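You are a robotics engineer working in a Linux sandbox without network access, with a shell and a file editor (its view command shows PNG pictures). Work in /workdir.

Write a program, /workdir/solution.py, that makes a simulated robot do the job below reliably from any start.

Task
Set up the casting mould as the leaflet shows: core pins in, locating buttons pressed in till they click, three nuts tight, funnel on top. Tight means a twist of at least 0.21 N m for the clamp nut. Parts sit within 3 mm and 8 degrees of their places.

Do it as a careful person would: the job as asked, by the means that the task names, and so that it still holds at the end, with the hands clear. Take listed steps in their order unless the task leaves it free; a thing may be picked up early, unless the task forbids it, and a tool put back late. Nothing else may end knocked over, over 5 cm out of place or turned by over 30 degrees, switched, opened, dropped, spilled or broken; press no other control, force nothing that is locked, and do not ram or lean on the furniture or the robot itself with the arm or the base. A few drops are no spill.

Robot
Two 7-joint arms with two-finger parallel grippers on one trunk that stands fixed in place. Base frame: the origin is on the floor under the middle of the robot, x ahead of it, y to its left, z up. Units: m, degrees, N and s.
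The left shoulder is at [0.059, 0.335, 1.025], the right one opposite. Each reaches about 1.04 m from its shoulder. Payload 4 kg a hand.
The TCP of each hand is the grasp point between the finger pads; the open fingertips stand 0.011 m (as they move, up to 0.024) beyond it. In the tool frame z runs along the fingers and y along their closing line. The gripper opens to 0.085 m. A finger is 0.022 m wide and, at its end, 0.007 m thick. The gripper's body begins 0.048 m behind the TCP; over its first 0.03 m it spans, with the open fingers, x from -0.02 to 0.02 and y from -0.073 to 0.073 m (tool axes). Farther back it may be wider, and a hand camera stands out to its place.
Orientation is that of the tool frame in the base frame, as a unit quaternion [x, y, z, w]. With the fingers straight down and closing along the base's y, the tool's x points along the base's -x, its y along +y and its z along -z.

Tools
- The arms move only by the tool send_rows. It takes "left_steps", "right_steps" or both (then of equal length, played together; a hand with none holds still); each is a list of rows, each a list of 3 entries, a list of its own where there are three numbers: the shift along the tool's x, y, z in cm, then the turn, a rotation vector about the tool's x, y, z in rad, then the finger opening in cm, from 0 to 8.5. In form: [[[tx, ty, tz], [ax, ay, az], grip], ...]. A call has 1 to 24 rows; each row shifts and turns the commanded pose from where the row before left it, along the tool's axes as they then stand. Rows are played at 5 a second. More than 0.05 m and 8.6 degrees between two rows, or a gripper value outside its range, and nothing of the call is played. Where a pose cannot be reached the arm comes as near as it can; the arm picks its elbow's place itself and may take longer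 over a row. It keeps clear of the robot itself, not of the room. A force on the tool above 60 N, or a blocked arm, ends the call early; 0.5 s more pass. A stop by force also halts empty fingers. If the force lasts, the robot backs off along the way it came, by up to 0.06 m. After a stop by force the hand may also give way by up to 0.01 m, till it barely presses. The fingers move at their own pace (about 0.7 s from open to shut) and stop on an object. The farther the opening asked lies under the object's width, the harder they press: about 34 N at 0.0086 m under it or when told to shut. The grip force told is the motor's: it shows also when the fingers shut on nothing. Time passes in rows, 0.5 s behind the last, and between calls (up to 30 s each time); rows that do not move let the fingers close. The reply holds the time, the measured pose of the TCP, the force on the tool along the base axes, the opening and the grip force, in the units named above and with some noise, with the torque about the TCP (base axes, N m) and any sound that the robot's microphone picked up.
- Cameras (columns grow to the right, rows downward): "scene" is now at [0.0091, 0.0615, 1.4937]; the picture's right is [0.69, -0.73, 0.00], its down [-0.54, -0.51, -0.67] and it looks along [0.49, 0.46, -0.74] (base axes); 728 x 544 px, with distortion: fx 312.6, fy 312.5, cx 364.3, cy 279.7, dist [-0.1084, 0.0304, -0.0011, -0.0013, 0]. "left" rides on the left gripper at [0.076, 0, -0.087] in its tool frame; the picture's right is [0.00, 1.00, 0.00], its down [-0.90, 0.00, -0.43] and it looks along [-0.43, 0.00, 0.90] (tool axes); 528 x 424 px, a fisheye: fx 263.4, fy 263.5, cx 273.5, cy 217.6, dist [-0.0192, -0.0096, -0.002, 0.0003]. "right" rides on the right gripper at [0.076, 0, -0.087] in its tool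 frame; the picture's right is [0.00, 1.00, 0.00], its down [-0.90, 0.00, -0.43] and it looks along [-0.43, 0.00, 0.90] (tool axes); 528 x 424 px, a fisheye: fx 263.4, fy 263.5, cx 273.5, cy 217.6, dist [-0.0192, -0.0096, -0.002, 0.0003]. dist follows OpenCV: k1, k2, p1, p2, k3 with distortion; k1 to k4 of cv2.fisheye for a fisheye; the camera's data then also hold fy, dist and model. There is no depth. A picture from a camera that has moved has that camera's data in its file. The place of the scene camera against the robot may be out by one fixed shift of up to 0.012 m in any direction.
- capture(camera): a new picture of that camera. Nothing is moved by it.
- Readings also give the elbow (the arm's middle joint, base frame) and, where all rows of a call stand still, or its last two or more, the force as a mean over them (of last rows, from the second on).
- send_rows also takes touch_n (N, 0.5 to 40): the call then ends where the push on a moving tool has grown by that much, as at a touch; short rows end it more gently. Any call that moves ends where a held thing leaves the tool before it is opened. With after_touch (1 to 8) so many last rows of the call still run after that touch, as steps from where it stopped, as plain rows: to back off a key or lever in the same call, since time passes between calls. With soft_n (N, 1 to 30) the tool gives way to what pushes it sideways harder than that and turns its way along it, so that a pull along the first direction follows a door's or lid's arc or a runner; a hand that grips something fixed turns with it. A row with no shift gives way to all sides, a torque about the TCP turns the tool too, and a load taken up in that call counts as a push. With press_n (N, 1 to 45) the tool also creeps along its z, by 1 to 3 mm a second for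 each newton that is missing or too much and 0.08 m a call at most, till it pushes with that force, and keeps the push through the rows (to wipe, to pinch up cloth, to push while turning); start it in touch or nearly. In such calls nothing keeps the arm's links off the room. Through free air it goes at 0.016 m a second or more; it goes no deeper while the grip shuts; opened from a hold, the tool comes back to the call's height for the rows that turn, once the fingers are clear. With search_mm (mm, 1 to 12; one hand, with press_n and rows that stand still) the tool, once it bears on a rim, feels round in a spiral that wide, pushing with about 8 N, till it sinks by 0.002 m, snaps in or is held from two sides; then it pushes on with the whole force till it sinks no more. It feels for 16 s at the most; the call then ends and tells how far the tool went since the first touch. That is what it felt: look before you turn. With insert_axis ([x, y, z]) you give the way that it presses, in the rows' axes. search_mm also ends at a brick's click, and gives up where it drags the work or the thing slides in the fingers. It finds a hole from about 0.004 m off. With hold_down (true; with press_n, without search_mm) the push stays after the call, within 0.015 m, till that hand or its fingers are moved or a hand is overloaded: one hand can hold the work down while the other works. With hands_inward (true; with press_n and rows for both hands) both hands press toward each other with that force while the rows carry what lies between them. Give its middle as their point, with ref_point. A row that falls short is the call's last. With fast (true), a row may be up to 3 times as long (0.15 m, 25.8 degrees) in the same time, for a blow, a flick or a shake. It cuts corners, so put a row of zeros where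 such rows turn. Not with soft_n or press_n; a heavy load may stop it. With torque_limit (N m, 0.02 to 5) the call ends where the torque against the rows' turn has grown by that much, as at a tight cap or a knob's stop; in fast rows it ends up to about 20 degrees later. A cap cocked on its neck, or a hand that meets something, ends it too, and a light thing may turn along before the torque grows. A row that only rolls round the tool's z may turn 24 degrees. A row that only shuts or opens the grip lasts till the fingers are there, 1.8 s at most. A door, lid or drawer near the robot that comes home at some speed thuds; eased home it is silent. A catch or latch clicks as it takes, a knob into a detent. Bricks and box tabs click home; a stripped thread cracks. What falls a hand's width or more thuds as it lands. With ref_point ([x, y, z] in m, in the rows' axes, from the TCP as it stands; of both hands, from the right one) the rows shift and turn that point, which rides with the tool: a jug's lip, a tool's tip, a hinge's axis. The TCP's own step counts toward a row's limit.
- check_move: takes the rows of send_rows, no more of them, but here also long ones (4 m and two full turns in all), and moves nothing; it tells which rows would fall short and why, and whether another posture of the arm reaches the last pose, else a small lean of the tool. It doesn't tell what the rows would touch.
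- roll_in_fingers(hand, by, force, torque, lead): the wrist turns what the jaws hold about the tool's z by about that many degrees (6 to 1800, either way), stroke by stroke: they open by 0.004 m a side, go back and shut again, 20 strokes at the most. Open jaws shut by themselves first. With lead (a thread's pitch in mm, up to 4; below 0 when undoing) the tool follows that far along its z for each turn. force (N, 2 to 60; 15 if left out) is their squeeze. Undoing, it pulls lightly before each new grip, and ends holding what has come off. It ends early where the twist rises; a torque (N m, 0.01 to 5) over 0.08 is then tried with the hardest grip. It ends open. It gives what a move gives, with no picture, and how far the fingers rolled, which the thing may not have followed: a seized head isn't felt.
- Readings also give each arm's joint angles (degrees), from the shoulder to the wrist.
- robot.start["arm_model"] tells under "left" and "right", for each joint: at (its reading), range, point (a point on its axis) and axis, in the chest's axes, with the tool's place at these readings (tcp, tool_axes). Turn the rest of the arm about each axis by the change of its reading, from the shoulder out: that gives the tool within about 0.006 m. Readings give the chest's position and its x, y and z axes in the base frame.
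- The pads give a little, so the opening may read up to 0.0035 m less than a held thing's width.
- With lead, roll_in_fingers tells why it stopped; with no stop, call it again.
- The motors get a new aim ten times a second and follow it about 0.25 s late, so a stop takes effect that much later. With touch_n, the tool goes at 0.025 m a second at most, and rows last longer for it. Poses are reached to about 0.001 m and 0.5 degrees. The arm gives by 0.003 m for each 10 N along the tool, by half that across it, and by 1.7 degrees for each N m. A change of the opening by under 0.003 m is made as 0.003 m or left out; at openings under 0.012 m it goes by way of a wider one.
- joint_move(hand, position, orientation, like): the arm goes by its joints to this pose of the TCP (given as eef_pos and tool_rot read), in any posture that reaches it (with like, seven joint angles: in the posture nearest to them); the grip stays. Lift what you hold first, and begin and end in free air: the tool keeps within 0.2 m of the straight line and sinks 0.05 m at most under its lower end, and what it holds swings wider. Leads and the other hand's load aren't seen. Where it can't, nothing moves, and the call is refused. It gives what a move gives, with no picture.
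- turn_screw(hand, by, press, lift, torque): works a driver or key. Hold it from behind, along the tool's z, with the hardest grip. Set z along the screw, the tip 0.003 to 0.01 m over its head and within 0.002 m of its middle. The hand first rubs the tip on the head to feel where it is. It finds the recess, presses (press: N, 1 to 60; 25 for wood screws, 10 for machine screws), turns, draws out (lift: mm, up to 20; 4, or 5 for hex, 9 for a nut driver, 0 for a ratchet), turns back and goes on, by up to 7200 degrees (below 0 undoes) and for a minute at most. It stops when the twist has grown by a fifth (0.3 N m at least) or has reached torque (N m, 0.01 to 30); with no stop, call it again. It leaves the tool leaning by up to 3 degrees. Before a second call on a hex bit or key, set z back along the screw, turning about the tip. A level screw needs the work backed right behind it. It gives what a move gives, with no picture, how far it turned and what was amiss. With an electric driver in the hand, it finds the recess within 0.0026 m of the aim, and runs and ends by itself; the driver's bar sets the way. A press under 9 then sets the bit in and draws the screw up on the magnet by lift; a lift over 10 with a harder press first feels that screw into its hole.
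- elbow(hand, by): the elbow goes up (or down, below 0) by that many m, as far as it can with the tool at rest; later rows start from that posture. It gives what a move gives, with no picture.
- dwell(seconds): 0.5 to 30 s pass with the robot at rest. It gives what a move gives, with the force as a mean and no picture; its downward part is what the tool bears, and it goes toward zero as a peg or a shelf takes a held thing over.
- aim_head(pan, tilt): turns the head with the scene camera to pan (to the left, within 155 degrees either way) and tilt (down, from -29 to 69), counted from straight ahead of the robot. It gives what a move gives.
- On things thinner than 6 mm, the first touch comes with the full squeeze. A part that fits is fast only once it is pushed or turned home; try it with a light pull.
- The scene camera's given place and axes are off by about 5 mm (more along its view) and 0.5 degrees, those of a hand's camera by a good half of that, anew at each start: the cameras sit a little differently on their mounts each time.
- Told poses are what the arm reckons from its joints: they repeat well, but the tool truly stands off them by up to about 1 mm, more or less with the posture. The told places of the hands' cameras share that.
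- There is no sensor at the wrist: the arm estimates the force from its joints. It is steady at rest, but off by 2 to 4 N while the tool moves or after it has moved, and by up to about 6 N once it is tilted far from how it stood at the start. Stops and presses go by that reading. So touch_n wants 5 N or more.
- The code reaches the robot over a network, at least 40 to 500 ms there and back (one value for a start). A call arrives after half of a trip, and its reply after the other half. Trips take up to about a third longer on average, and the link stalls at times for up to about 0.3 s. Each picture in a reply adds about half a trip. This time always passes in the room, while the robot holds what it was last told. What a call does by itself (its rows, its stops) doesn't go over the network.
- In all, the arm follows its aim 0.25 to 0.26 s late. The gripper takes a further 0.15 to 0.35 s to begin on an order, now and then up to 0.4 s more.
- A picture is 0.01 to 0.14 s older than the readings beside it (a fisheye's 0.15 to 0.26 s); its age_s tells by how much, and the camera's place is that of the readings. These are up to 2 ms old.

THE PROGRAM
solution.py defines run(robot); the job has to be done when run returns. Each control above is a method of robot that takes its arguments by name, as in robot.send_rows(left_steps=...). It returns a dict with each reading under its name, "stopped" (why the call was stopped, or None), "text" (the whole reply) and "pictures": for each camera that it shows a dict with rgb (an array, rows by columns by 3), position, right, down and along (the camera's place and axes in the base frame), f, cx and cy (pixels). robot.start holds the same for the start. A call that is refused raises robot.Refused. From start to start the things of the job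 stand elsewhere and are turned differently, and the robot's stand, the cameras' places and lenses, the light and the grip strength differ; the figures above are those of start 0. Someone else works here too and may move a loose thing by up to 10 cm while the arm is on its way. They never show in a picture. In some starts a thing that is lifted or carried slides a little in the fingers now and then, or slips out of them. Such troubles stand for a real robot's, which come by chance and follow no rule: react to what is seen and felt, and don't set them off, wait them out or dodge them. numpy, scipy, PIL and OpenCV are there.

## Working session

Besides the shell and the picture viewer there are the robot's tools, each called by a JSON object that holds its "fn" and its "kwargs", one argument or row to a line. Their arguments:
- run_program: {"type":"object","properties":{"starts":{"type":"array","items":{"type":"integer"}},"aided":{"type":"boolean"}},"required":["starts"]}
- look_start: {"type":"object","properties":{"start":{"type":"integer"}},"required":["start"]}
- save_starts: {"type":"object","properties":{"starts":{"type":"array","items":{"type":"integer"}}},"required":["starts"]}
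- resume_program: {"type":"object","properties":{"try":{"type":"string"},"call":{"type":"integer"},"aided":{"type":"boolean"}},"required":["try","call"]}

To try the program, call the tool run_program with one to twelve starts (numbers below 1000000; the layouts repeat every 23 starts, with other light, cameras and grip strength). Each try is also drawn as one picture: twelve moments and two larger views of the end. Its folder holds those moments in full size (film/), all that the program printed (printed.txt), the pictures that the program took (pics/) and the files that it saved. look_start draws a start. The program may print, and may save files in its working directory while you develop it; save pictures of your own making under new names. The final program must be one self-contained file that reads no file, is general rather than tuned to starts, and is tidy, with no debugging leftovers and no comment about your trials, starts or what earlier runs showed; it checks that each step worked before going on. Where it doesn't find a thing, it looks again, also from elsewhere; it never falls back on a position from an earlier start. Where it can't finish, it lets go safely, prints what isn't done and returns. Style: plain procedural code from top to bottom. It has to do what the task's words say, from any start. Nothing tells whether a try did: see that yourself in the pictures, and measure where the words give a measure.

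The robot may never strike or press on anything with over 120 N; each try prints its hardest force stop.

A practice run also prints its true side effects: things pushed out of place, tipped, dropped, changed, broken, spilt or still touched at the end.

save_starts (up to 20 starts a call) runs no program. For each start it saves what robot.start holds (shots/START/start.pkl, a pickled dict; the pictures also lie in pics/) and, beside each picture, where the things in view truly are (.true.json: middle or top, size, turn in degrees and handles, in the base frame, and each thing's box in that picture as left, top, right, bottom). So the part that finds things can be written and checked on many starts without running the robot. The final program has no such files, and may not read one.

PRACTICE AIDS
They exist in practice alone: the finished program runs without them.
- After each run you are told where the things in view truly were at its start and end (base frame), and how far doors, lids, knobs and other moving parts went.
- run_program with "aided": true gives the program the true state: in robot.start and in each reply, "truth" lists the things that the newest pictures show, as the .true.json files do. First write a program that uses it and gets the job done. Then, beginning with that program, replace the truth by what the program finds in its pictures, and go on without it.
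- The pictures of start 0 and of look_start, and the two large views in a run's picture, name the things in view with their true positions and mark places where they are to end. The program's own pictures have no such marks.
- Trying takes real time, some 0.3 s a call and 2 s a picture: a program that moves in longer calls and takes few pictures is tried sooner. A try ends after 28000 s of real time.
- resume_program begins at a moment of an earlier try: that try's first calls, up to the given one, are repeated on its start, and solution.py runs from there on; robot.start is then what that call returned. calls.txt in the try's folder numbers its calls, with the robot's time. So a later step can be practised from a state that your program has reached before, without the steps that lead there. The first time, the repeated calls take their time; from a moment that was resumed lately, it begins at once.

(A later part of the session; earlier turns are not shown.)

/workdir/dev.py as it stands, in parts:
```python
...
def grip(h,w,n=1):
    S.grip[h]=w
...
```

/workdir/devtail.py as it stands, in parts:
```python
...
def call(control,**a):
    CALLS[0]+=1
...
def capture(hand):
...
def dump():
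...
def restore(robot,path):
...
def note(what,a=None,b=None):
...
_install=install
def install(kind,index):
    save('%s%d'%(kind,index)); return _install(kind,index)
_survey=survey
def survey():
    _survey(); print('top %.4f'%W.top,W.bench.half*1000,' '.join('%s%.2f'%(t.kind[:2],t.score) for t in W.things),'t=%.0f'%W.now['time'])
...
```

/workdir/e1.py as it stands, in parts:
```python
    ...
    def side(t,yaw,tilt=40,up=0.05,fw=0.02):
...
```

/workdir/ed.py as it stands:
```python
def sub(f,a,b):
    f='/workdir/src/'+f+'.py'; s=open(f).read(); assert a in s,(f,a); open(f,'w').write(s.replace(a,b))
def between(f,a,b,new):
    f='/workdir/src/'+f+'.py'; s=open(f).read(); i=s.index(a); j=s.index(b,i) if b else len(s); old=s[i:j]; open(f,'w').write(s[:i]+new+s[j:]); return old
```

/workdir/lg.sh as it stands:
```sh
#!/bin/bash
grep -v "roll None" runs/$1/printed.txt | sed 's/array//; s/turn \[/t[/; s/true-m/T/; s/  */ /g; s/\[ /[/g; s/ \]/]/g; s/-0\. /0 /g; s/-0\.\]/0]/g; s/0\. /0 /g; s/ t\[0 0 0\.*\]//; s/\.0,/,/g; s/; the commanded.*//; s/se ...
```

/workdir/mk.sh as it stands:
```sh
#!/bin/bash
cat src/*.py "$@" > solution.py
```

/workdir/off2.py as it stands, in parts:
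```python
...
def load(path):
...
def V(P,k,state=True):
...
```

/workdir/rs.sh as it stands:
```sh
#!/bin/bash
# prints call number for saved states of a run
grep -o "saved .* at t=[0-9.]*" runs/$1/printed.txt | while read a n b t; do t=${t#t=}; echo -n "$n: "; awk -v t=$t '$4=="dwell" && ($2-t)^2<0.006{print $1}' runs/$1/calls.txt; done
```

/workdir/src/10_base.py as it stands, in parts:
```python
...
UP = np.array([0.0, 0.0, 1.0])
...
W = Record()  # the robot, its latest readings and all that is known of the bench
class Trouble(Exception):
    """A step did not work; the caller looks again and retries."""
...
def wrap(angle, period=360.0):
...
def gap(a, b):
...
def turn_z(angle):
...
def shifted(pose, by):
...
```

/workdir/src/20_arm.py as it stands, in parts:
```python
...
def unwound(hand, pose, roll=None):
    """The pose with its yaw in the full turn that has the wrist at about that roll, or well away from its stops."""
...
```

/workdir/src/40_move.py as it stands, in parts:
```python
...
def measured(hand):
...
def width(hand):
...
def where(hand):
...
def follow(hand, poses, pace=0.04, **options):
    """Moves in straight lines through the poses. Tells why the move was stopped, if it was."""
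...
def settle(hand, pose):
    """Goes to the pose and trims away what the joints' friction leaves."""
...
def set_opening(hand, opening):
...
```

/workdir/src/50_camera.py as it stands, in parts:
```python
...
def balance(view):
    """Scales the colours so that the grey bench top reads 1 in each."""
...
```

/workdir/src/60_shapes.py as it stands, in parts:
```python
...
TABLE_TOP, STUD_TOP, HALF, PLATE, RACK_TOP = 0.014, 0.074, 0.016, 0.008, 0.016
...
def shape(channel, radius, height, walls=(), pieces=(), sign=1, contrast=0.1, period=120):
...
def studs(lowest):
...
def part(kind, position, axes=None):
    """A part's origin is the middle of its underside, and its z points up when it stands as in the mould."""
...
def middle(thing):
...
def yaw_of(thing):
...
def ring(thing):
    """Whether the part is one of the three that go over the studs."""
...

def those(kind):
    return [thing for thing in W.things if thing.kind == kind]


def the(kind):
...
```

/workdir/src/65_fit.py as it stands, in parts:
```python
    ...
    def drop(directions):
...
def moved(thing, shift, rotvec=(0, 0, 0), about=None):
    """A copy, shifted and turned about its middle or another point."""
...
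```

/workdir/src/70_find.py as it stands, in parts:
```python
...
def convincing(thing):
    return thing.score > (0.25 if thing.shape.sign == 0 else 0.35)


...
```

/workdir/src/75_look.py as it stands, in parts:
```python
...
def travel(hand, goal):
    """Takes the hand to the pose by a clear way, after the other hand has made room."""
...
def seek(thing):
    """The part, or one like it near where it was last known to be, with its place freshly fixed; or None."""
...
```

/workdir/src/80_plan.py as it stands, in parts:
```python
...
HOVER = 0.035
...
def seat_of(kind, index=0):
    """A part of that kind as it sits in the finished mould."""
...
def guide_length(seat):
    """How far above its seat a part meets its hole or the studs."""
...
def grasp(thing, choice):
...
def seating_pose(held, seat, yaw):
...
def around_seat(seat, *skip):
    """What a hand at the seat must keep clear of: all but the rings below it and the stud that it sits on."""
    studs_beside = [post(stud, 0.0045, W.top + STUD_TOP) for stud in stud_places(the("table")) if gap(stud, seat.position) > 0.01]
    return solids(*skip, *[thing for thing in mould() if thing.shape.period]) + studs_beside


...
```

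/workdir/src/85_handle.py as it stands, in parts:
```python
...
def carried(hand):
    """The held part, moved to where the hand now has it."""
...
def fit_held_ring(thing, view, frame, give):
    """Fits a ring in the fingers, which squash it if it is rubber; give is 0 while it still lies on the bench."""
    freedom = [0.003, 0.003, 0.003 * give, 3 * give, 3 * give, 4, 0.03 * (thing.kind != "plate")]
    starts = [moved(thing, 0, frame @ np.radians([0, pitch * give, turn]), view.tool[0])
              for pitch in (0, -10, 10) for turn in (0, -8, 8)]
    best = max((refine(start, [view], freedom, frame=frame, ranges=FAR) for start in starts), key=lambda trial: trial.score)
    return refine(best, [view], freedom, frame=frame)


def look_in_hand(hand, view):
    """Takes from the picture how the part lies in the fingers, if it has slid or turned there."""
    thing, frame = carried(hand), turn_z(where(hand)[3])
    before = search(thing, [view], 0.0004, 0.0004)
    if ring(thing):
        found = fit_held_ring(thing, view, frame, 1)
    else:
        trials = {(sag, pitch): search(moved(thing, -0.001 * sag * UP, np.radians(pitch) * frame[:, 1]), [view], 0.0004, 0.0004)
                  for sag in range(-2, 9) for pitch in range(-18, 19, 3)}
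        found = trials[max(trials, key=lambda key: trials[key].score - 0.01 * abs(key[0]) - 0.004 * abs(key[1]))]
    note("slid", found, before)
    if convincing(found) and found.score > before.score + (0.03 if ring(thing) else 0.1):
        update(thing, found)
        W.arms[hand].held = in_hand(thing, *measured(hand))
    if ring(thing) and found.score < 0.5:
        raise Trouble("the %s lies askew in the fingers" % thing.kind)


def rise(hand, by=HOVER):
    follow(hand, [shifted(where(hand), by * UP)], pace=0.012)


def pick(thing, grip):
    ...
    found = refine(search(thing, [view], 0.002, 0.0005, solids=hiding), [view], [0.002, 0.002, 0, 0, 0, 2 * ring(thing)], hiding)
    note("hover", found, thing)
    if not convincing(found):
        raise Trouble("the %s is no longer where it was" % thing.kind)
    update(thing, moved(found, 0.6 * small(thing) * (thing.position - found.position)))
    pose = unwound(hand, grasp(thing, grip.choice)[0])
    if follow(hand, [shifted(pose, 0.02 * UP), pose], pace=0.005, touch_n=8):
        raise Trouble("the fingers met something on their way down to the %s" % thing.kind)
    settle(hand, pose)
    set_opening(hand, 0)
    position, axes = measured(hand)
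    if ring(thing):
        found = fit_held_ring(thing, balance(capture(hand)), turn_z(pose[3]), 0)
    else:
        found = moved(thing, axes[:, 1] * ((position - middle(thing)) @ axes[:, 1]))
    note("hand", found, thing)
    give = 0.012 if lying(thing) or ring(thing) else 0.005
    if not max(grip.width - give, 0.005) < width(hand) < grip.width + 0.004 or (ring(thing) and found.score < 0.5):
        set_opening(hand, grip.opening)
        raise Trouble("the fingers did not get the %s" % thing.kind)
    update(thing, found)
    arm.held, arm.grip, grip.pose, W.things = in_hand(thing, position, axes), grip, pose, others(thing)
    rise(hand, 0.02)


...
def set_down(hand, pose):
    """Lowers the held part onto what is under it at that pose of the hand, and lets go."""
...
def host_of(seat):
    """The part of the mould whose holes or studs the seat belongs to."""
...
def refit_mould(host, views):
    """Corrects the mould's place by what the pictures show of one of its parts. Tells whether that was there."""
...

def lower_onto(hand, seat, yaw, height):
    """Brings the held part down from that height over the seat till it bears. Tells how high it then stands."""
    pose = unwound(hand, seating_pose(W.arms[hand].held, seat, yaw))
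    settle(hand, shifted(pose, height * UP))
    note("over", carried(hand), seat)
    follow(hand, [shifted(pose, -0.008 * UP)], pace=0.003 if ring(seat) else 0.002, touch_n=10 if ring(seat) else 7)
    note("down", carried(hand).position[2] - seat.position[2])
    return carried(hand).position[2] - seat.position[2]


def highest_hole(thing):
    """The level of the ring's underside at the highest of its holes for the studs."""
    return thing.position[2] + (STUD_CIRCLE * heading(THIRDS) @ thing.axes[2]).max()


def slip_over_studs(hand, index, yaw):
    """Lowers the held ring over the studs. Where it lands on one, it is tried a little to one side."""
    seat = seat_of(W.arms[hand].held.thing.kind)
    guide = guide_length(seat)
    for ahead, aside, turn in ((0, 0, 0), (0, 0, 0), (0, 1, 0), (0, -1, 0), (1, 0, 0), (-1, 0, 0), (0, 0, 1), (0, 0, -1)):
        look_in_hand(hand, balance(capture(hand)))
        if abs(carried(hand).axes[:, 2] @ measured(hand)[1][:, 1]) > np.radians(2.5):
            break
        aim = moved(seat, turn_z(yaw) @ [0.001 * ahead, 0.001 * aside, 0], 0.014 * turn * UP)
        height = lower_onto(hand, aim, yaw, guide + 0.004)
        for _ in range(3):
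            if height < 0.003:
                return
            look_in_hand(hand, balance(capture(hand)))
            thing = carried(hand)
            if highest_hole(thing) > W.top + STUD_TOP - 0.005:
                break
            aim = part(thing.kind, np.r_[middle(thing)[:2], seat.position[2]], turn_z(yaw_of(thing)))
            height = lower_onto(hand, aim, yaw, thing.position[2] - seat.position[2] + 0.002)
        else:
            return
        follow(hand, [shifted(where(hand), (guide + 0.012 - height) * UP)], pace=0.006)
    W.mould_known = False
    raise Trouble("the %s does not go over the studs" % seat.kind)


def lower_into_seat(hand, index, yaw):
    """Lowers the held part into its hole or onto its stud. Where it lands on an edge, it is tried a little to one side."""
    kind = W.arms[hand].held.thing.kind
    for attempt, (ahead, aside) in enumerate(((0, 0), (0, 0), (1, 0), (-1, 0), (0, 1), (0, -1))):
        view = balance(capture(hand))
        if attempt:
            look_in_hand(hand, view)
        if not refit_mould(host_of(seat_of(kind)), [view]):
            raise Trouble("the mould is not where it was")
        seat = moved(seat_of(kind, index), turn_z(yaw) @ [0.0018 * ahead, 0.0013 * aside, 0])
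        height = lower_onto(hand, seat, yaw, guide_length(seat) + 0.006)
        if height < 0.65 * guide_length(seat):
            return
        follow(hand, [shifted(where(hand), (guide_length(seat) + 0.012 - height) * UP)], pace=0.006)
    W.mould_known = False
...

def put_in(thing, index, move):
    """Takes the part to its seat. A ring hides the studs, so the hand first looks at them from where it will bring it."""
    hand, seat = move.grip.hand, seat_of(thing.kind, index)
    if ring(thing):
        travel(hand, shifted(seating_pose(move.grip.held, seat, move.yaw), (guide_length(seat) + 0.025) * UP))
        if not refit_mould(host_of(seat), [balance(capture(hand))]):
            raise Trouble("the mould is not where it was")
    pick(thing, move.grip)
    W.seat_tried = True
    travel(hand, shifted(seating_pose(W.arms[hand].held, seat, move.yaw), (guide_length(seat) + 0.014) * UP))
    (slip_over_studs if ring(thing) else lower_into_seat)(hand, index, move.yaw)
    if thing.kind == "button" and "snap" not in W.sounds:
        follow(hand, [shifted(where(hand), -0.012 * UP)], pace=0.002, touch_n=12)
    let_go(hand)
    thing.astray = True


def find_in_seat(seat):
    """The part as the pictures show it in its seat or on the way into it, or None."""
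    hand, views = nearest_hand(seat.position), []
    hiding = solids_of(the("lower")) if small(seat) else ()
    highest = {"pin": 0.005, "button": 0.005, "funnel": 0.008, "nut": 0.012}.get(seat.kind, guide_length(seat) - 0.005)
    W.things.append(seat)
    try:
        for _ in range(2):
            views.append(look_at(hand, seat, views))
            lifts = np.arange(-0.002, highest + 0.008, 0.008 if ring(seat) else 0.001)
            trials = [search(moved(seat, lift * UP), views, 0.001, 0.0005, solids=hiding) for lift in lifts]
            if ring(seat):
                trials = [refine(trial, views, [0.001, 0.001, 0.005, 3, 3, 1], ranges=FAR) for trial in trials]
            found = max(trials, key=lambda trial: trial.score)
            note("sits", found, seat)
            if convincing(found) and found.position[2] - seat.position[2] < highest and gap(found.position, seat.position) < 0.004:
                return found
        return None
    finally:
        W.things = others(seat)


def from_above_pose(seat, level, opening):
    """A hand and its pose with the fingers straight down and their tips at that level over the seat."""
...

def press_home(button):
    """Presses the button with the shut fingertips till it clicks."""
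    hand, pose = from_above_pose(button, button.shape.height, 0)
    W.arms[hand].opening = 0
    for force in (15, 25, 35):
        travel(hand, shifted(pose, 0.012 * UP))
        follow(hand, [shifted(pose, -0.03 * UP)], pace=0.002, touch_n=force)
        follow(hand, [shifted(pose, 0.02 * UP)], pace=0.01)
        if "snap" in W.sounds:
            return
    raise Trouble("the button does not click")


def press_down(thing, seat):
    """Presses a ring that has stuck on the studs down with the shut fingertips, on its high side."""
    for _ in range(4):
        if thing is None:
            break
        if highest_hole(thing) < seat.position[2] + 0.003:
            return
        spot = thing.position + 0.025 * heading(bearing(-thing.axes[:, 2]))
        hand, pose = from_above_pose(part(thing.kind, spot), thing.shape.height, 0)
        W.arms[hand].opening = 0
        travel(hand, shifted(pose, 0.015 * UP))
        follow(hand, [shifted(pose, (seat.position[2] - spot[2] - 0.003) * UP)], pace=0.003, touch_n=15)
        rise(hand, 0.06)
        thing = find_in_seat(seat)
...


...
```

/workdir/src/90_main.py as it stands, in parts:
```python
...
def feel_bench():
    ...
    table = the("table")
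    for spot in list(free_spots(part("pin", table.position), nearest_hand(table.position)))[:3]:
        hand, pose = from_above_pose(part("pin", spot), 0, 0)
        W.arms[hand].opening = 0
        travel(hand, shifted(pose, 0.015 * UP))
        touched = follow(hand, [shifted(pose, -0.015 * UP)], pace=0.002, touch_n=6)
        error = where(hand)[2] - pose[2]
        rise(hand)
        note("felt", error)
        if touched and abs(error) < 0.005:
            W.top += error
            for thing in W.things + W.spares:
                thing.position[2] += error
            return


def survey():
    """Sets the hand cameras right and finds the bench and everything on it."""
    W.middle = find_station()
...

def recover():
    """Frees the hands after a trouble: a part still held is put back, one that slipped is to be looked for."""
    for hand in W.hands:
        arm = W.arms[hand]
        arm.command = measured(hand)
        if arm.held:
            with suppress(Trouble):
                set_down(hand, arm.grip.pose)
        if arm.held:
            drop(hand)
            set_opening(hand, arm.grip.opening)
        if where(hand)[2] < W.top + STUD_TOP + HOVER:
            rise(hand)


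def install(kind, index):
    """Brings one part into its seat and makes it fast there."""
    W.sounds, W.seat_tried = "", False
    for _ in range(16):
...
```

```bash
cd /workdir && cat > t_v.py <<'E'
from off2 import *
np.set_printoptions(suppress=True,linewidth=200,precision=1)
for run,kind,ks in (('029_start1','lower',range(16,23)),('029_start1','upper',(88,89)),('029_start22','upper',range(99,105))):
    P=load('runs/'+run)
    for k in ks:
        v=V(P,k); c=v.c; tcp,ax=c['tool']
        if c['held']:
            kind,p,a=c['held']; t=part(kind,tcp+ax@p,ax@a)
            t=part(kind,t.position,turn_z(yaw_of(t)))
        else:
            t=the(kind)
        fr=turn_z(c['pose'][3]); f=fit_held_ring(t,v,fr,1)
        print(run[4:],kind,k,'%.2f'%f.score,'sq %.1f'%(f.squash*100),'w %.1f'%(c['width']*1000),'in hand',(middle(f)-tcp)@fr*1000,'turn',np.degrees(Rotation.from_matrix(f.axes@t.axes.T).as_rotvec())@fr,'yaw %.1f'%wrap(yaw_of(f)-c['pose'][3],120))
E
python3 t_v.py; for s in 1 22 3; do ./lg.sh 030_start$s | grep -B3 -A1 "down [0-4]\?[0-9]\.\|down -" | grep -v plate | cut -c1-125 | head -14; echo; done
```

```text
start1 lower 16 0.80 sq 3.0 w 58.3 in hand [  0.2  45.8 -17.4] turn [-0.1 -0.   0.1] yaw -30.1
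start1 lower 17 0.81 sq 2.7 w 58.3 in hand [  0.2  45.  -18.4] turn [ 0.1 -0.2  0.1] yaw -30.1
start1 lower 18 0.81 sq 3.0 w 58.3 in hand [ -0.   44.7 -18.6] turn [-0.8  1.2  0.4] yaw -30.1
start1 lower 19 0.82 sq -0.5 w 60.8 in hand [  0.   45.2 -17.2] turn [ 5.5 -0.   0.6] yaw -30.0
start1 lower 20 0.81 sq -0.3 w 60.8 in hand [  0.2  45.3 -17.2] turn [ 5.2 -0.2  0.4] yaw -30.2
start1 lower 21 0.81 sq -0.4 w 60.8 in hand [ -0.1  45.4 -18.1] turn [ 4.7 -0.3  0.5] yaw -30.1
start1 lower 22 0.80 sq -0.4 w 60.5 in hand [  0.1  45.4 -18.1] turn [ 4.5 -0.3  0.5] yaw -30.1
start1 upper 88 0.88 sq 0.1 w 58.9 in hand [  0.9  46.3 -15. ] turn [-0.1  0.1 -0.4] yaw -30.4
start1 upper 89 0.80 sq -0.3 w 58.9 in hand [  0.5  46.4 -15.1] turn [ 0.4 -0.1 -0.1] yaw -30.5
start22 upper 99 0.86 sq 4.8 w 56.1 in hand [  0.7  45.2 -14.8] turn [-0.5  0.3 -1. ] yaw -41.0
start22 upper 100 0.77 sq 5.3 w 56.1 in hand [  1.   46.3 -15. ] turn [-0.5  0.  -0.1] yaw -40.7
start22 upper 101 0.61 sq 0.9 w 59.7 in hand [ 0.1 45.7 -9.9] turn [ 6.9 -2.9  0.1] yaw -40.6
start22 upper 102 0.60 sq -0.2 w 60.1 in hand [  0.6  45.4 -10.5] turn [ 5.8 -1.5  0.3] yaw -40.4
start22 upper 103 0.60 sq -0.1 w 60.1 in hand [  0.5  45.6 -10.7] turn [5.1 1.6 0.1] yaw -40.7
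start22 upper 104 0.62 sq -0.1 w 60.1 in hand [  0.6  45.6 -11.3] turn [ 4.9  2.1 -0. ] yaw -40.9
 p75 slid lower 0.80 was 0.75 [0.9 -0.2 -1.1] t[0.2 -0.2 0.3] T [-0.4 -0.6 1.] yaw -180.0 tilt 0 sq0.2
 p76 slid lower 0.80 was 0.77 [-0.2 0.4 0.8] t[0 0 -0.2] T [-0.5 -1.3 0.7] yaw -180.0 tilt 0 sq-0.7
 p76 over lower 0.80 [-0.7 0.1 63.4] t[0 -0.1 -0.1] 
 p76 down 38.7 [([0.4, -0.8, -1.7])]
 p77 slid lower 0.77 was 0.76 [0.1 0.1 -0.2] t[-0.7 0.9 0] T [-0.2 -1. 0.6] yaw 180.0 tilt 1 sq-0.3
 p77 over lower 0.80 [-0.3 0.2 40.8] t[0.1 0.2 0] 
 p77 down 39.3 [([0.3, 1.2, -3.4])]
 p78 slid lower 0.78 was 0.78 [0 0.2 0.3] t[0.1 -0.1 0.1] T [0.1 -0.7 0.5] yaw 180.0 tilt 0 sq-0.4
 p78 over lower 0.80 [0.1 -0.1 41.5] t[-0.2 0.1 0.] 
 p78 down 38.3 [([-0.5, 0.2, -3.8])]
 p79 slid lower 0.77 was 0.78 [0.1 0.2 0.5] t[-0.1 0.5 0.2] T [0 -0.9 0.3] yaw 180.0 tilt 1 sq-0.3
 p79 over lower 0.80 [-0.5 0.4 40.2] t[-0.2 0 0.] 
 p79 down -0.7 [([-0.3, 0 , -0.6])]
 p80 sits lower 0.76 [-0.2 -0.9 0.1] t[-0.3 0.7 -0.1] T [0.5 -0.3 0.1] yaw 180.0 tilt 0 

 p33 slid lower 0.82 was 0.56 [0.1 0 0.4] t[-0.7 0.3 0.2] T [0.1 -0.1 -0.6] yaw 150.0 tilt 1 sq-0.3
 p34 slid lower 0.80 was 0.80 [0.4 -0.4 -0.4] t[-0.1 -0.1 0.] T [0.1 0.2 0.3] yaw 150.0 tilt 1 sq-0.3
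 p34 over lower 0.82 [0 0.3 64.4] t[-0.8 -0.5 -120.2] 
 p34 down 0.1 [([-6.2, 1.9, 9.8])]
 p35 sits lower 0.77 [0.6 -0.2 0.1] t[0.5 0.2 -0.2] T [-0.8 0.3 -0.3] yaw 150.0 tilt 0 
--
 p39 hand upper 0.86 [1.3 -1.2 0.] t[0 0 -0.1] T [-0.4 0.5 -0.2] yaw -105.0 tilt 0 sq6.0 w55.1
 p40 slid upper 0.79 was 0.78 [-0.2 -0.3 0.2] t[-0.1 0 0.] T [0.5 -0.1 0.1] yaw 150.0 tilt 1 sq6.1
 p40 over upper 0.86 [0.1 -0.7 48.1] t[-0.2 -0.4 -119.8] 
 p40 down 40.9 [([-0.2, 0 , -2.3])]
 p41 slid upper 0.84 was 0.55 [0.3 0.2 1.] t[-1.8 -1.6 -0.1] T [1.3 0.5 -0.5] yaw 150.0 tilt 3 sq5.9
 p42 slid upper 0.79 was 0.80 [0.2 0 0.] t[0.1 0 0.1] T [1.2 0.3 -0.6] yaw 150.0 tilt 2 sq6.0
 p42 over upper 0.84 [0.4 -0.7 47.5] t[-1. -0.9 -120.] 
 p42 down 43.7 [([-2.3, -1.4, -3.4])]

 p270 hand lower 0.82 [0.2 0.1 0] t[0 0 -0.3] T [-0.6 1.1 -0.1] yaw -113.0 tilt 0 sq3.9 w58.4
 p271 slid lower 0.79 was 0.79 [-0.3 0 -0.5] t[-0.1 0.2 0.1] T [-0.1 0.1 0.5] yaw -135.0 tilt 0 sq3.4
 p271 over lower 0.82 [0.4 0.2 64.6] t[0 0.2 -0.1] 
 p271 down 0.1 [([-1.6, 0.8, -1.9])]
 p272 sits lower 0.74 [0.5 0.5 -0.5] t[0.8 -0.1 -0.5] T [0 0.7 0.4] yaw -135.0 tilt 0 
--
 p276 hand upper 0.86 [1.2 -1.3 0] t[0 0 -1.] T [-0.8 0.9 -0.1] yaw -150.0 tilt 0 sq8.9 w55.3
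 p277 slid upper 0.69 was 0.67 [0.9 0.3 -2.1] t[-0.1 -1.3 0.4] T [-0.3 0.1 1.5] yaw 105.0 tilt 0 sq6.9
 p277 over upper 0.86 [-0.1 0.4 48.1] t[0 0.1 -119.9] 
 p277 down 41.7 [([-3.7, -0.4, -2.9])]
 p278 slid upper 0.74 was 0.71 [0.5 0.3 -1.2] t[-1.5 -0.2 0.] T [0.1 -0.1 2.] yaw 105.0 tilt 2 sq7.2
 p279 slid upper 0.67 was 0.66 [0.5 -0.4 -0.1] t[0.1 -0.2 0.1] T [-0.1 0.4 1.8] yaw 105.0 tilt 2 sq7.1
 p279 over upper 0.74 [0.4 0.2 47.6] t[-0.7 -0.2 -120.1] 
 p279 down 36.4 [([-1.6, 1.4, -2.3])]
```

```bash
cd /workdir && ./rs.sh 030_start22; cat > e18.py <<'E'

def run(robot):
    restore(robot,'/workdir/runs/030_start22/state_lower0.pkl'); hand='left'; arm=W.arms[hand]
    def force(): call('dwell',seconds=0.6); return W.now[hand+'_contact_force'][2]
    for kind,base in (('lower',150),('upper',150)):
        t=seek(the(kind))
        for skew in (0,15,30,45,60,-30):
            pose,w=grasp(t,(base+skew,0,-1,0)); pose=unwound(hand,pose); arm.opening=w+0.014
            travel(hand,shifted(pose,0.03*UP)); follow(hand,[pose],pace=0.01)
            out=[]
            for o in ((0.060,0.059,0.058,0.057,0.056,0.054,0.05,0) if skew==0 else (0.058,0)):
                set_opening(hand,o); call('dwell',seconds=0.6); out.append('%.0f:%.1f/%.1fN'%(o*1000,width(hand)*1000,W.now[hand+'_grip_force']))
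                if skew==0 and o in(0.059,0.057,0):
                    f=fit_held_ring(t,balance(capture(hand)),turn_z(pose[3]),0); out.append('sq%.1f'%(f.squash*100))
                if skew==0 and o==0:
                    f0=force(); follow(hand,[shifted(pose,0.01*UP)],pace=0.005); f1=force(); follow(hand,[pose],pace=0.005); out.append('F %.1f %.1f'%(f0,f1))
                set_opening(hand,w+0.012)
            print(kind,skew,' '.join(out)); rise(hand,0.03)
E
./mk.sh devtail.py e18.py
```

```text
lower0: 43
upper0: 163
plate0: 276
```

{"fn": "resume_program", "kwargs": {
  "try": "030_start22",
  "call": 43,
  "aided": true
}}

```text
start 22: the program ran to its end; ended at 340 s after 170 calls; force stops 0; side effects: none; picture: runs/031_start22/film.png
truly, at the start (base frame, m): mould table middle [0.535, 0.39, 0.907], turned -90.0 degrees; lower mould half middle [0.435, 0.56, 0.878], turned -70.0 degrees; core pin middle [0.343, 0.421, 0.882], turned -126.0 degrees; core pin middle [0.516, 0.279, 0.882], turned 46.0 degrees; core pin middle [0.388, 0.25, 0.882], turned 68.0 degrees; upper mould half middle [0.613, 0.57, 0.878], turned -105.0 degrees; clamp plate middle [0.433, 0.73, 0.874], turned -87.0 degrees; pouring funnel middle [0.653, 0.341, 0.893], turned -84.0 degrees; locating button middle [0.346, 0.723, 0.877], turned -92.0 degrees; locating button middle [0.428, 0.288, 0.877], turned -37.0 degrees; locating button middle [0.619, 0.255, 0.877], turned 167.0 degrees; clamp nut middle [0.73, 0.304, 0.877], turned 48.0 degrees; clamp nut middle [0.818, 0.334, 0.877], turned -10.0 degrees; clamp nut middle [0.801, 0.248, 0.877], turned -68.0 degrees; fan setting middle [0.581, -0.1, 0.807], turned -90.0 degrees
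truly, at the end (base frame, m): mould table middle [0.535, 0.39, 0.907], turned -90.0 degrees; lower mould half middle [0.435, 0.56, 0.878], turned -72.0 degrees; core pin middle [0.343, 0.421, 0.882], turned -126.0 degrees; core pin middle [0.516, 0.279, 0.882], turned 46.0 degrees; core pin middle [0.388, 0.25, 0.882], turned 68.0 degrees; upper mould half middle [0.612, 0.57, 0.878], turned -106.0 degrees; clamp plate middle [0.433, 0.73, 0.874], turned -87.0 degrees; pouring funnel middle [0.653, 0.341, 0.893], turned -84.0 degrees; locating button middle [0.428, 0.288, 0.877], turned -37.0 degrees; locating button middle [0.619, 0.255, 0.877], turned 167.0 degrees; clamp nut middle [0.73, 0.304, 0.877], turned 48.0 degrees; clamp nut middle [0.818, 0.334, 0.877], turned -10.0 degrees; clamp nut middle [0.801, 0.248, 0.877], turned -68.0 degrees; leaflet middle [0.801, 0.6, 1.003], turned -90.0 degrees; top drawer middle [0.543, 0.53, 0.738], slid to 0.0 (shut 0.0, open 0.445); second drawer middle [0.543, 0.53, 0.592], slid to 0.0 (shut 0.0, open 0.445)
truly, parts that move: top drawer slides from 0 (shut) to 445 (open) mm: 0 at the start, 0 to 0 on the way, 0 at the end; second drawer slides from 0 (shut) to 445 (open) mm: 0 at the start, 0 to 0 on the way, 0 at the end
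lower 0 60:60.7/1.1N 59:60.4/2.7N sq0.1 58:60.1/3.5N 57:60.1/5.7N sq0.7 56:59.7/7.9N 54:59.1/11.1N 50:58.7/17.7N 0:58.4/20.0N sq3.1 F -1.7 -4.7
lower 15 58:60.4/4.3N 0:58.4/20.1N
lower 30 58:60.4/4.1N 0:58.7/20.0N
lower 45 58:60.1/3.7N 0:58.4/20.3N
lower 60 58:60.4/3.9N 0:58.7/20.9N
lower -30 58:60.4/3.7N 0:58.7/20.5N
upper 0 60:61.1/1.5N 59:60.1/1.1N sq-0.2 58:58.7/2.2N 57:58.7/3.4N sq-0.2 56:58.7/6.0N 54:58.7/9.8N 50:58.7/20.7N 0:58.7/20.5N sq-0.3 F -0.6 -4.0
upper 15 58:60.4/3.4N 0:56.8/18.8N
upper 30 58:59.7/3.6N 0:56.8/19.2N
upper 45 58:58.7/1.6N 0:57.8/19.0N
upper 60 58:59.1/2.8N 0:58.7/20.9N
upper -30 58:60.7/5.7N 0:60.4/20.7N
```

```bash
cd /workdir && python3 - <<'E'
from ed import *
sub('60_shapes','''def those(kind):''','''def rubber(thing):
    return thing.kind in ("lower", "upper")


def those(kind):''')
sub('85_handle','0.03 * (thing.kind != "plate")','0.03 * rubber(thing)')
sub('85_handle','''    settle(hand, pose)
    set_opening(hand, 0)
''','''    settle(hand, pose)
    grip.eased = 0
    if rubber(thing):
        set_opening(hand, grip.width - 0.004)
        grip.eased = width(hand) - 0.001
    set_opening(hand, 0)
''')
between('85_handle','def lower_onto(','def highest_hole(','')
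between('85_handle','def slip_over_studs(','def put_in(','''def slip_over_studs(hand, index, yaw):
    """Lowers the held ring over the studs. Where it lands on one, it is tried a little to one side.

    The holes of a squashed rubber ring do not match the studs, so the grip is eased as it comes to their tips.
    """
    arm = W.arms[hand]
    seat = seat_of(arm.held.thing.kind)
    guide = guide_length(seat)
    for ahead, aside, turn in ((0, 0, 0), (0, 0, 0), (0, 1, 0), (0, -1, 0), (1, 0, 0), (-1, 0, 0), (0, 0, 1), (0, 0, -1)):
        look_in_hand(hand, balance(capture(hand)))
        if abs(carried(hand).axes[:, 2] @ measured(hand)[1][:, 1]) > np.radians(3):
            break
        aim = moved(seat, turn_z(yaw) @ [0.001 * ahead, 0.001 * aside, 0], 0.014 * turn * UP)
        pose = unwound(hand, seating_pose(arm.held, aim, yaw))
        settle(hand, shifted(pose, (guide + 0.004) * UP))
        follow(hand, [shifted(pose, guide * UP)], pace=0.002)
        note("over", carried(hand), seat)
        set_opening(hand, arm.grip.eased)
        follow(hand, [shifted(pose, (guide - 0.01) * UP)], pace=0.001, touch_n=10)
        note("down", carried(hand).position[2] - seat.position[2])
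        look_in_hand(hand, balance(capture(hand)))
        if highest_hole(carried(hand)) < W.top + STUD_TOP - 0.005:
            follow(hand, [shifted(pose, -0.0005 * UP)], pace=0.003, touch_n=10)
            note("down", carried(hand).position[2] - seat.position[2])
            return
        set_opening(hand, 0)
        rise(hand, 0.018)
    W.mould_known = False
    raise Trouble("the %s does not go over the studs" % seat.kind)


def lower_into_seat(hand, index, yaw):
    """Lowers the held part into its hole or onto its stud. Where it lands on an edge, it is tried a little to one side."""
    kind = W.arms[hand].held.thing.kind
    for attempt, (ahead, aside) in enumerate(((0, 0), (0, 0), (1, 0), (-1, 0), (0, 1), (0, -1))):
        view = balance(capture(hand))
        if attempt:
            look_in_hand(hand, view)
        if not refit_mould(host_of(seat_of(kind)), [view]):
            raise Trouble("the mould is not where it was")
        seat = moved(seat_of(kind, index), turn_z(yaw) @ [0.0018 * ahead, 0.0013 * aside, 0])
        pose, guide = unwound(hand, seating_pose(W.arms[hand].held, seat, yaw)), guide_length(seat)
        settle(hand, shifted(pose, (guide + 0.006) * UP))
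        note("over", carried(hand), seat)
        follow(hand, [shifted(pose, -0.008 * UP)], pace=0.002, touch_n=7)
        note("down", carried(hand).position[2] - seat.position[2])
        if carried(hand).position[2] - seat.position[2] < 0.65 * guide:
            return
        rise(hand, 0.014)
    W.mould_known = False
    raise Trouble("the %s does not go in" % kind)


''')
sub('85_handle','''            if convincing(found) and found.position[2] - seat.position[2] < highest and gap(found.position, seat.position) < 0.004:
                return found''','''            in_line = gap(found.position, seat.position) < 0.004 and -0.005 < found.position[2] - seat.position[2] < highest
            if in_line and convincing(found):
                return found''')
sub('70_find','''    return thing.score > (0.25 if thing.shape.sign == 0 else 0.35)''','''    return thing.score > (0.25 if thing.shape.sign == 0 else 0.5 if ring(thing) else 0.35)''')
sub('85_handle','''    if ring(thing) and found.score < 0.5:''','''    if ring(thing) and not convincing(found):''')
sub('85_handle','''(ring(thing) and found.score < 0.5)''','''(ring(thing) and not convincing(found))''')
sub('85_handle','''def rise(hand, by=HOVER):
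    follow(hand, [shifted(where(hand), by * UP)], pace=0.012)''','''def rise(hand, by=HOVER):
    pose = shifted(where(hand), by * UP)
    if follow(hand, [pose], pace=0.012):
        follow(hand, [pose], pace=0.012)''')
sub('80_plan','''if thing.shape.period]) + studs_beside''','''if thing.shape.period])[1:] + studs_beside''')
between('85_handle','def press_home(','def press_down(','''def press_home(button):
    """Presses the button with the shut fingertips till it clicks, or is felt to be all the way down."""
    hand, pose = from_above_pose(button, button.shape.height, 0)
    W.arms[hand].opening = 0
    for force in (15, 25, 35):
        travel(hand, shifted(pose, 0.012 * UP))
        follow(hand, [shifted(pose, -0.012 * UP)], pace=0.002, touch_n=force)
        height = where(hand)[2] - pose[2]
        note("down", height)
        rise(hand, 0.025)
        if "snap" in W.sounds or (force == 35 and abs(height) < 0.001):
            return
    W.seat_tried = False
    raise Trouble("the button does not click")


''')
between('90_main','''        hand, pose = from_above_pose(part("pin", spot), 0, 0)''','def survey','''        hand, pose = from_above_pose(part("pin", spot), 0, 0)
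        W.arms[hand].opening = 0
        with suppress(Trouble):
            travel(hand, shifted(pose, 0.015 * UP))
            touched = follow(hand, [shifted(pose, -0.015 * UP)], pace=0.002, touch_n=6)
            error = where(hand)[2] - pose[2]
            rise(hand)
            note("felt", error)
            if touched and abs(error) < 0.005:
                W.top += error
                for thing in W.things + W.spares:
                    thing.position[2] += error
                return


''')
between('90_main','def recover():','def install','''def recover():
    """Frees the hands after a trouble: a part still held is put back, one that slipped is to be looked for."""
    for hand in W.hands:
        arm = W.arms[hand]
        arm.command = measured(hand)
        with suppress(Trouble):
            if arm.held:
                set_opening(hand, 0)
            rise(hand, max(W.top + STUD_TOP + HOVER - where(hand)[2], 0))
            if arm.held:
                set_down(hand, arm.grip.pose)
        if arm.held:
            drop(hand)
            set_opening(hand, arm.grip.opening)
            rise(hand)


''')
E
cat > e17.py <<'E'

def run(robot):
    restore(robot,'/workdir/runs/030_start22/state_lower0.pkl')
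    try:
        for kind in('lower','upper'): install(kind,0)
    finally: dump()
E
sed -i 's/for _ in range(16):\n        try/XX/' src/90_main.py
cat >> devtail.py <<'E'
_print=print; TROUBLES=[0]
_recover=recover
def recover():
    TROUBLES[0]+=1
    if TROUBLES[0]>MAXT[0]: raise SystemError('too many troubles')
    _recover()
MAXT=[2]
E
./mk.sh devtail.py e17.py
```

```text
(no output)
```

{"fn": "resume_program", "kwargs": {
  "try": "030_start22",
  "call": 43,
  "aided": true
}}

```text
start 22: the program ran to its end; ended at 217 s after 82 calls; force stops 0; side effects: none; picture: runs/032_start22/film.png
truly, at the start (base frame, m): mould table middle [0.535, 0.39, 0.907], turned -90.0 degrees; lower mould half middle [0.435, 0.56, 0.878], turned -70.0 degrees; core pin middle [0.343, 0.421, 0.882], turned -126.0 degrees; core pin middle [0.516, 0.279, 0.882], turned 46.0 degrees; core pin middle [0.388, 0.25, 0.882], turned 68.0 degrees; upper mould half middle [0.613, 0.57, 0.878], turned -105.0 degrees; clamp plate middle [0.433, 0.73, 0.874], turned -87.0 degrees; pouring funnel middle [0.653, 0.341, 0.893], turned -84.0 degrees; locating button middle [0.346, 0.723, 0.877], turned -92.0 degrees; locating button middle [0.428, 0.288, 0.877], turned -37.0 degrees; locating button middle [0.619, 0.255, 0.877], turned 167.0 degrees; clamp nut middle [0.73, 0.304, 0.877], turned 48.0 degrees; clamp nut middle [0.818, 0.334, 0.877], turned -10.0 degrees; clamp nut middle [0.801, 0.248, 0.877], turned -68.0 degrees; fan setting middle [0.581, -0.1, 0.807], turned -90.0 degrees
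truly, at the end (base frame, m): mould table middle [0.535, 0.39, 0.907], turned -90.0 degrees; lower mould half middle [0.535, 0.39, 0.892], turned -90.0 degrees; core pin middle [0.343, 0.421, 0.882], turned -126.0 degrees; core pin middle [0.516, 0.279, 0.882], turned 46.0 degrees; core pin middle [0.388, 0.25, 0.882], turned 68.0 degrees; upper mould half middle [0.534, 0.39, 0.908], turned 150.0 degrees; clamp plate middle [0.433, 0.73, 0.874], turned -87.0 degrees; pouring funnel middle [0.653, 0.341, 0.893], turned -84.0 degrees; locating button middle [0.428, 0.288, 0.877], turned -37.0 degrees; locating button middle [0.619, 0.255, 0.877], turned 167.0 degrees; clamp nut middle [0.73, 0.304, 0.877], turned 48.0 degrees; clamp nut middle [0.818, 0.334, 0.877], turned -10.0 degrees; clamp nut middle [0.801, 0.248, 0.877], turned -68.0 degrees; top drawer middle [0.543, 0.53, 0.738], slid to 0.0 (shut 0.0, open 0.445); leaflet middle [0.801, 0.6, 1.003], turned -90.0 degrees
truly, parts that move: top drawer slides from 0 (shut) to 445 (open) mm: 0 at the start, 0 to 0 on the way, 0 at the end; second drawer slides from 0 (shut) to 445 (open) mm: 0 at the start, 0 to 0 on the way, 0 at the end
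[saved lower0 at t=107.10]
  p1 mould table 0.68 [ 0.6  0.5 -0. ] turn [0.  0.  0.2] true-m [ 0.1 -0.4 -0.2] yaw -90.0 tilt 0 
  p2 plan lower 0.86 [435.2 560.  878.2]  ('seat', 'left', [150.0, 0.0, -1.0, 0.0], 120, '0.0') true-m [-0.2 -0.  -0.2] yaw -70.0 tilt 0 t=118
  p3 mould table 0.83 [-0.5 -0.3 -0. ] turn [-0.  -0.   0.1] true-m [ 0.6 -0.1 -0.2] yaw -90.0 tilt 0 
  p4 hover lower 0.84 [-0.8  0.   0. ] turn [-0.   0.  -0.1] true-m [ 0.6 -0.  -0.2] yaw -70.0 tilt 0 
  p5 hand lower 0.78 [-0.7 -0.8  0. ] turn [-0.   0.  -0.2] true-m [ 1.2  0.8 -0.2] yaw -70.0 tilt 0 sq2.5 w58.7
  p6 slid lower 0.81 was 0.80 [-0.1 -0.2 -0.1] turn [0.1 0.1 0. ] true-m [ 1.   0.1 -0.5] yaw -90.0 tilt 0 sq2.6
  p6 over lower 0.78 [ 0.2 -0.2 60. ] turn [ 0.1 -0.   0.1]  
  p6 down 50.5 [array([-1. ,  1.9, -0.4])]
  p7 slid lower 0.12 was 0.05 [ 1.8 -0.1 -2.9] turn [-6.1 -8.9  2.4] true-m [ -1.   -0.1 -47.9] yaw -90.0 tilt 0 sq3.3
lower 1: the lower lies askew in the fingers
  p8 sits lower 0.77 [ 0.1 -0.7  0.1] turn [ 0.4 -0.   0.2] true-m [ 0.4  0.7 -0.3] yaw -90.0 tilt 0 
[saved upper0 at t=164.90]
  p9 plan upper 0.84 [612.6 570.  878.2]  ('seat', 'left', [270.0, 0.0, -1.0, 0.0], 120, '0.0') true-m [ 0.4  0.  -0.2] yaw -105.0 tilt 0 t=168
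  p10 mould table 0.70 [0.4 0.1 0. ] turn [ 0.  0. -0.] true-m [ 0.2 -0.1 -0.2] yaw -90.0 tilt 0 
  p11 hover upper 0.84 [ 0.4 -0.3  0. ] turn [ 0.  -0.  -0.1] true-m [ 0.1  0.3 -0.2] yaw -105.0 tilt 0 
  p12 hand upper 0.86 [ 0.6 -1.6  0. ] turn [-0.  -0.  -1.1] true-m [ 0.4  0.9 -0.2] yaw -106.0 tilt 0 sq5.7 w55.1
  p13 slid upper 0.76 was 0.78 [ 0.3 -0.5 -0.3] turn [-0.3  0.2  0.3] true-m [ 0.8 -0.1  0.1] yaw 150.0 tilt 0 sq6.1
  p13 over upper 0.86 [ 0.1  0.3 47.6] turn [  -0.4   -0.7 -120.1]  
  p13 down 30.5 [array([0. , 1.3, 0. ])]
  p14 slid upper 0.26 was 0.02 [ 3.2 -5.8 -8. ] turn [-10.8  -7.4   8.5] true-m [ -5.    5.1 -22.7] yaw 150.0 tilt 0 sq9.2
upper 1: the upper lies askew in the fingers
  p15 sits upper 0.72 [-1.1  0.6 -0.5] turn [-0.2 -0.1  0. ] true-m [ 0.3 -0.8  0.3] yaw 150.0 tilt 0
```

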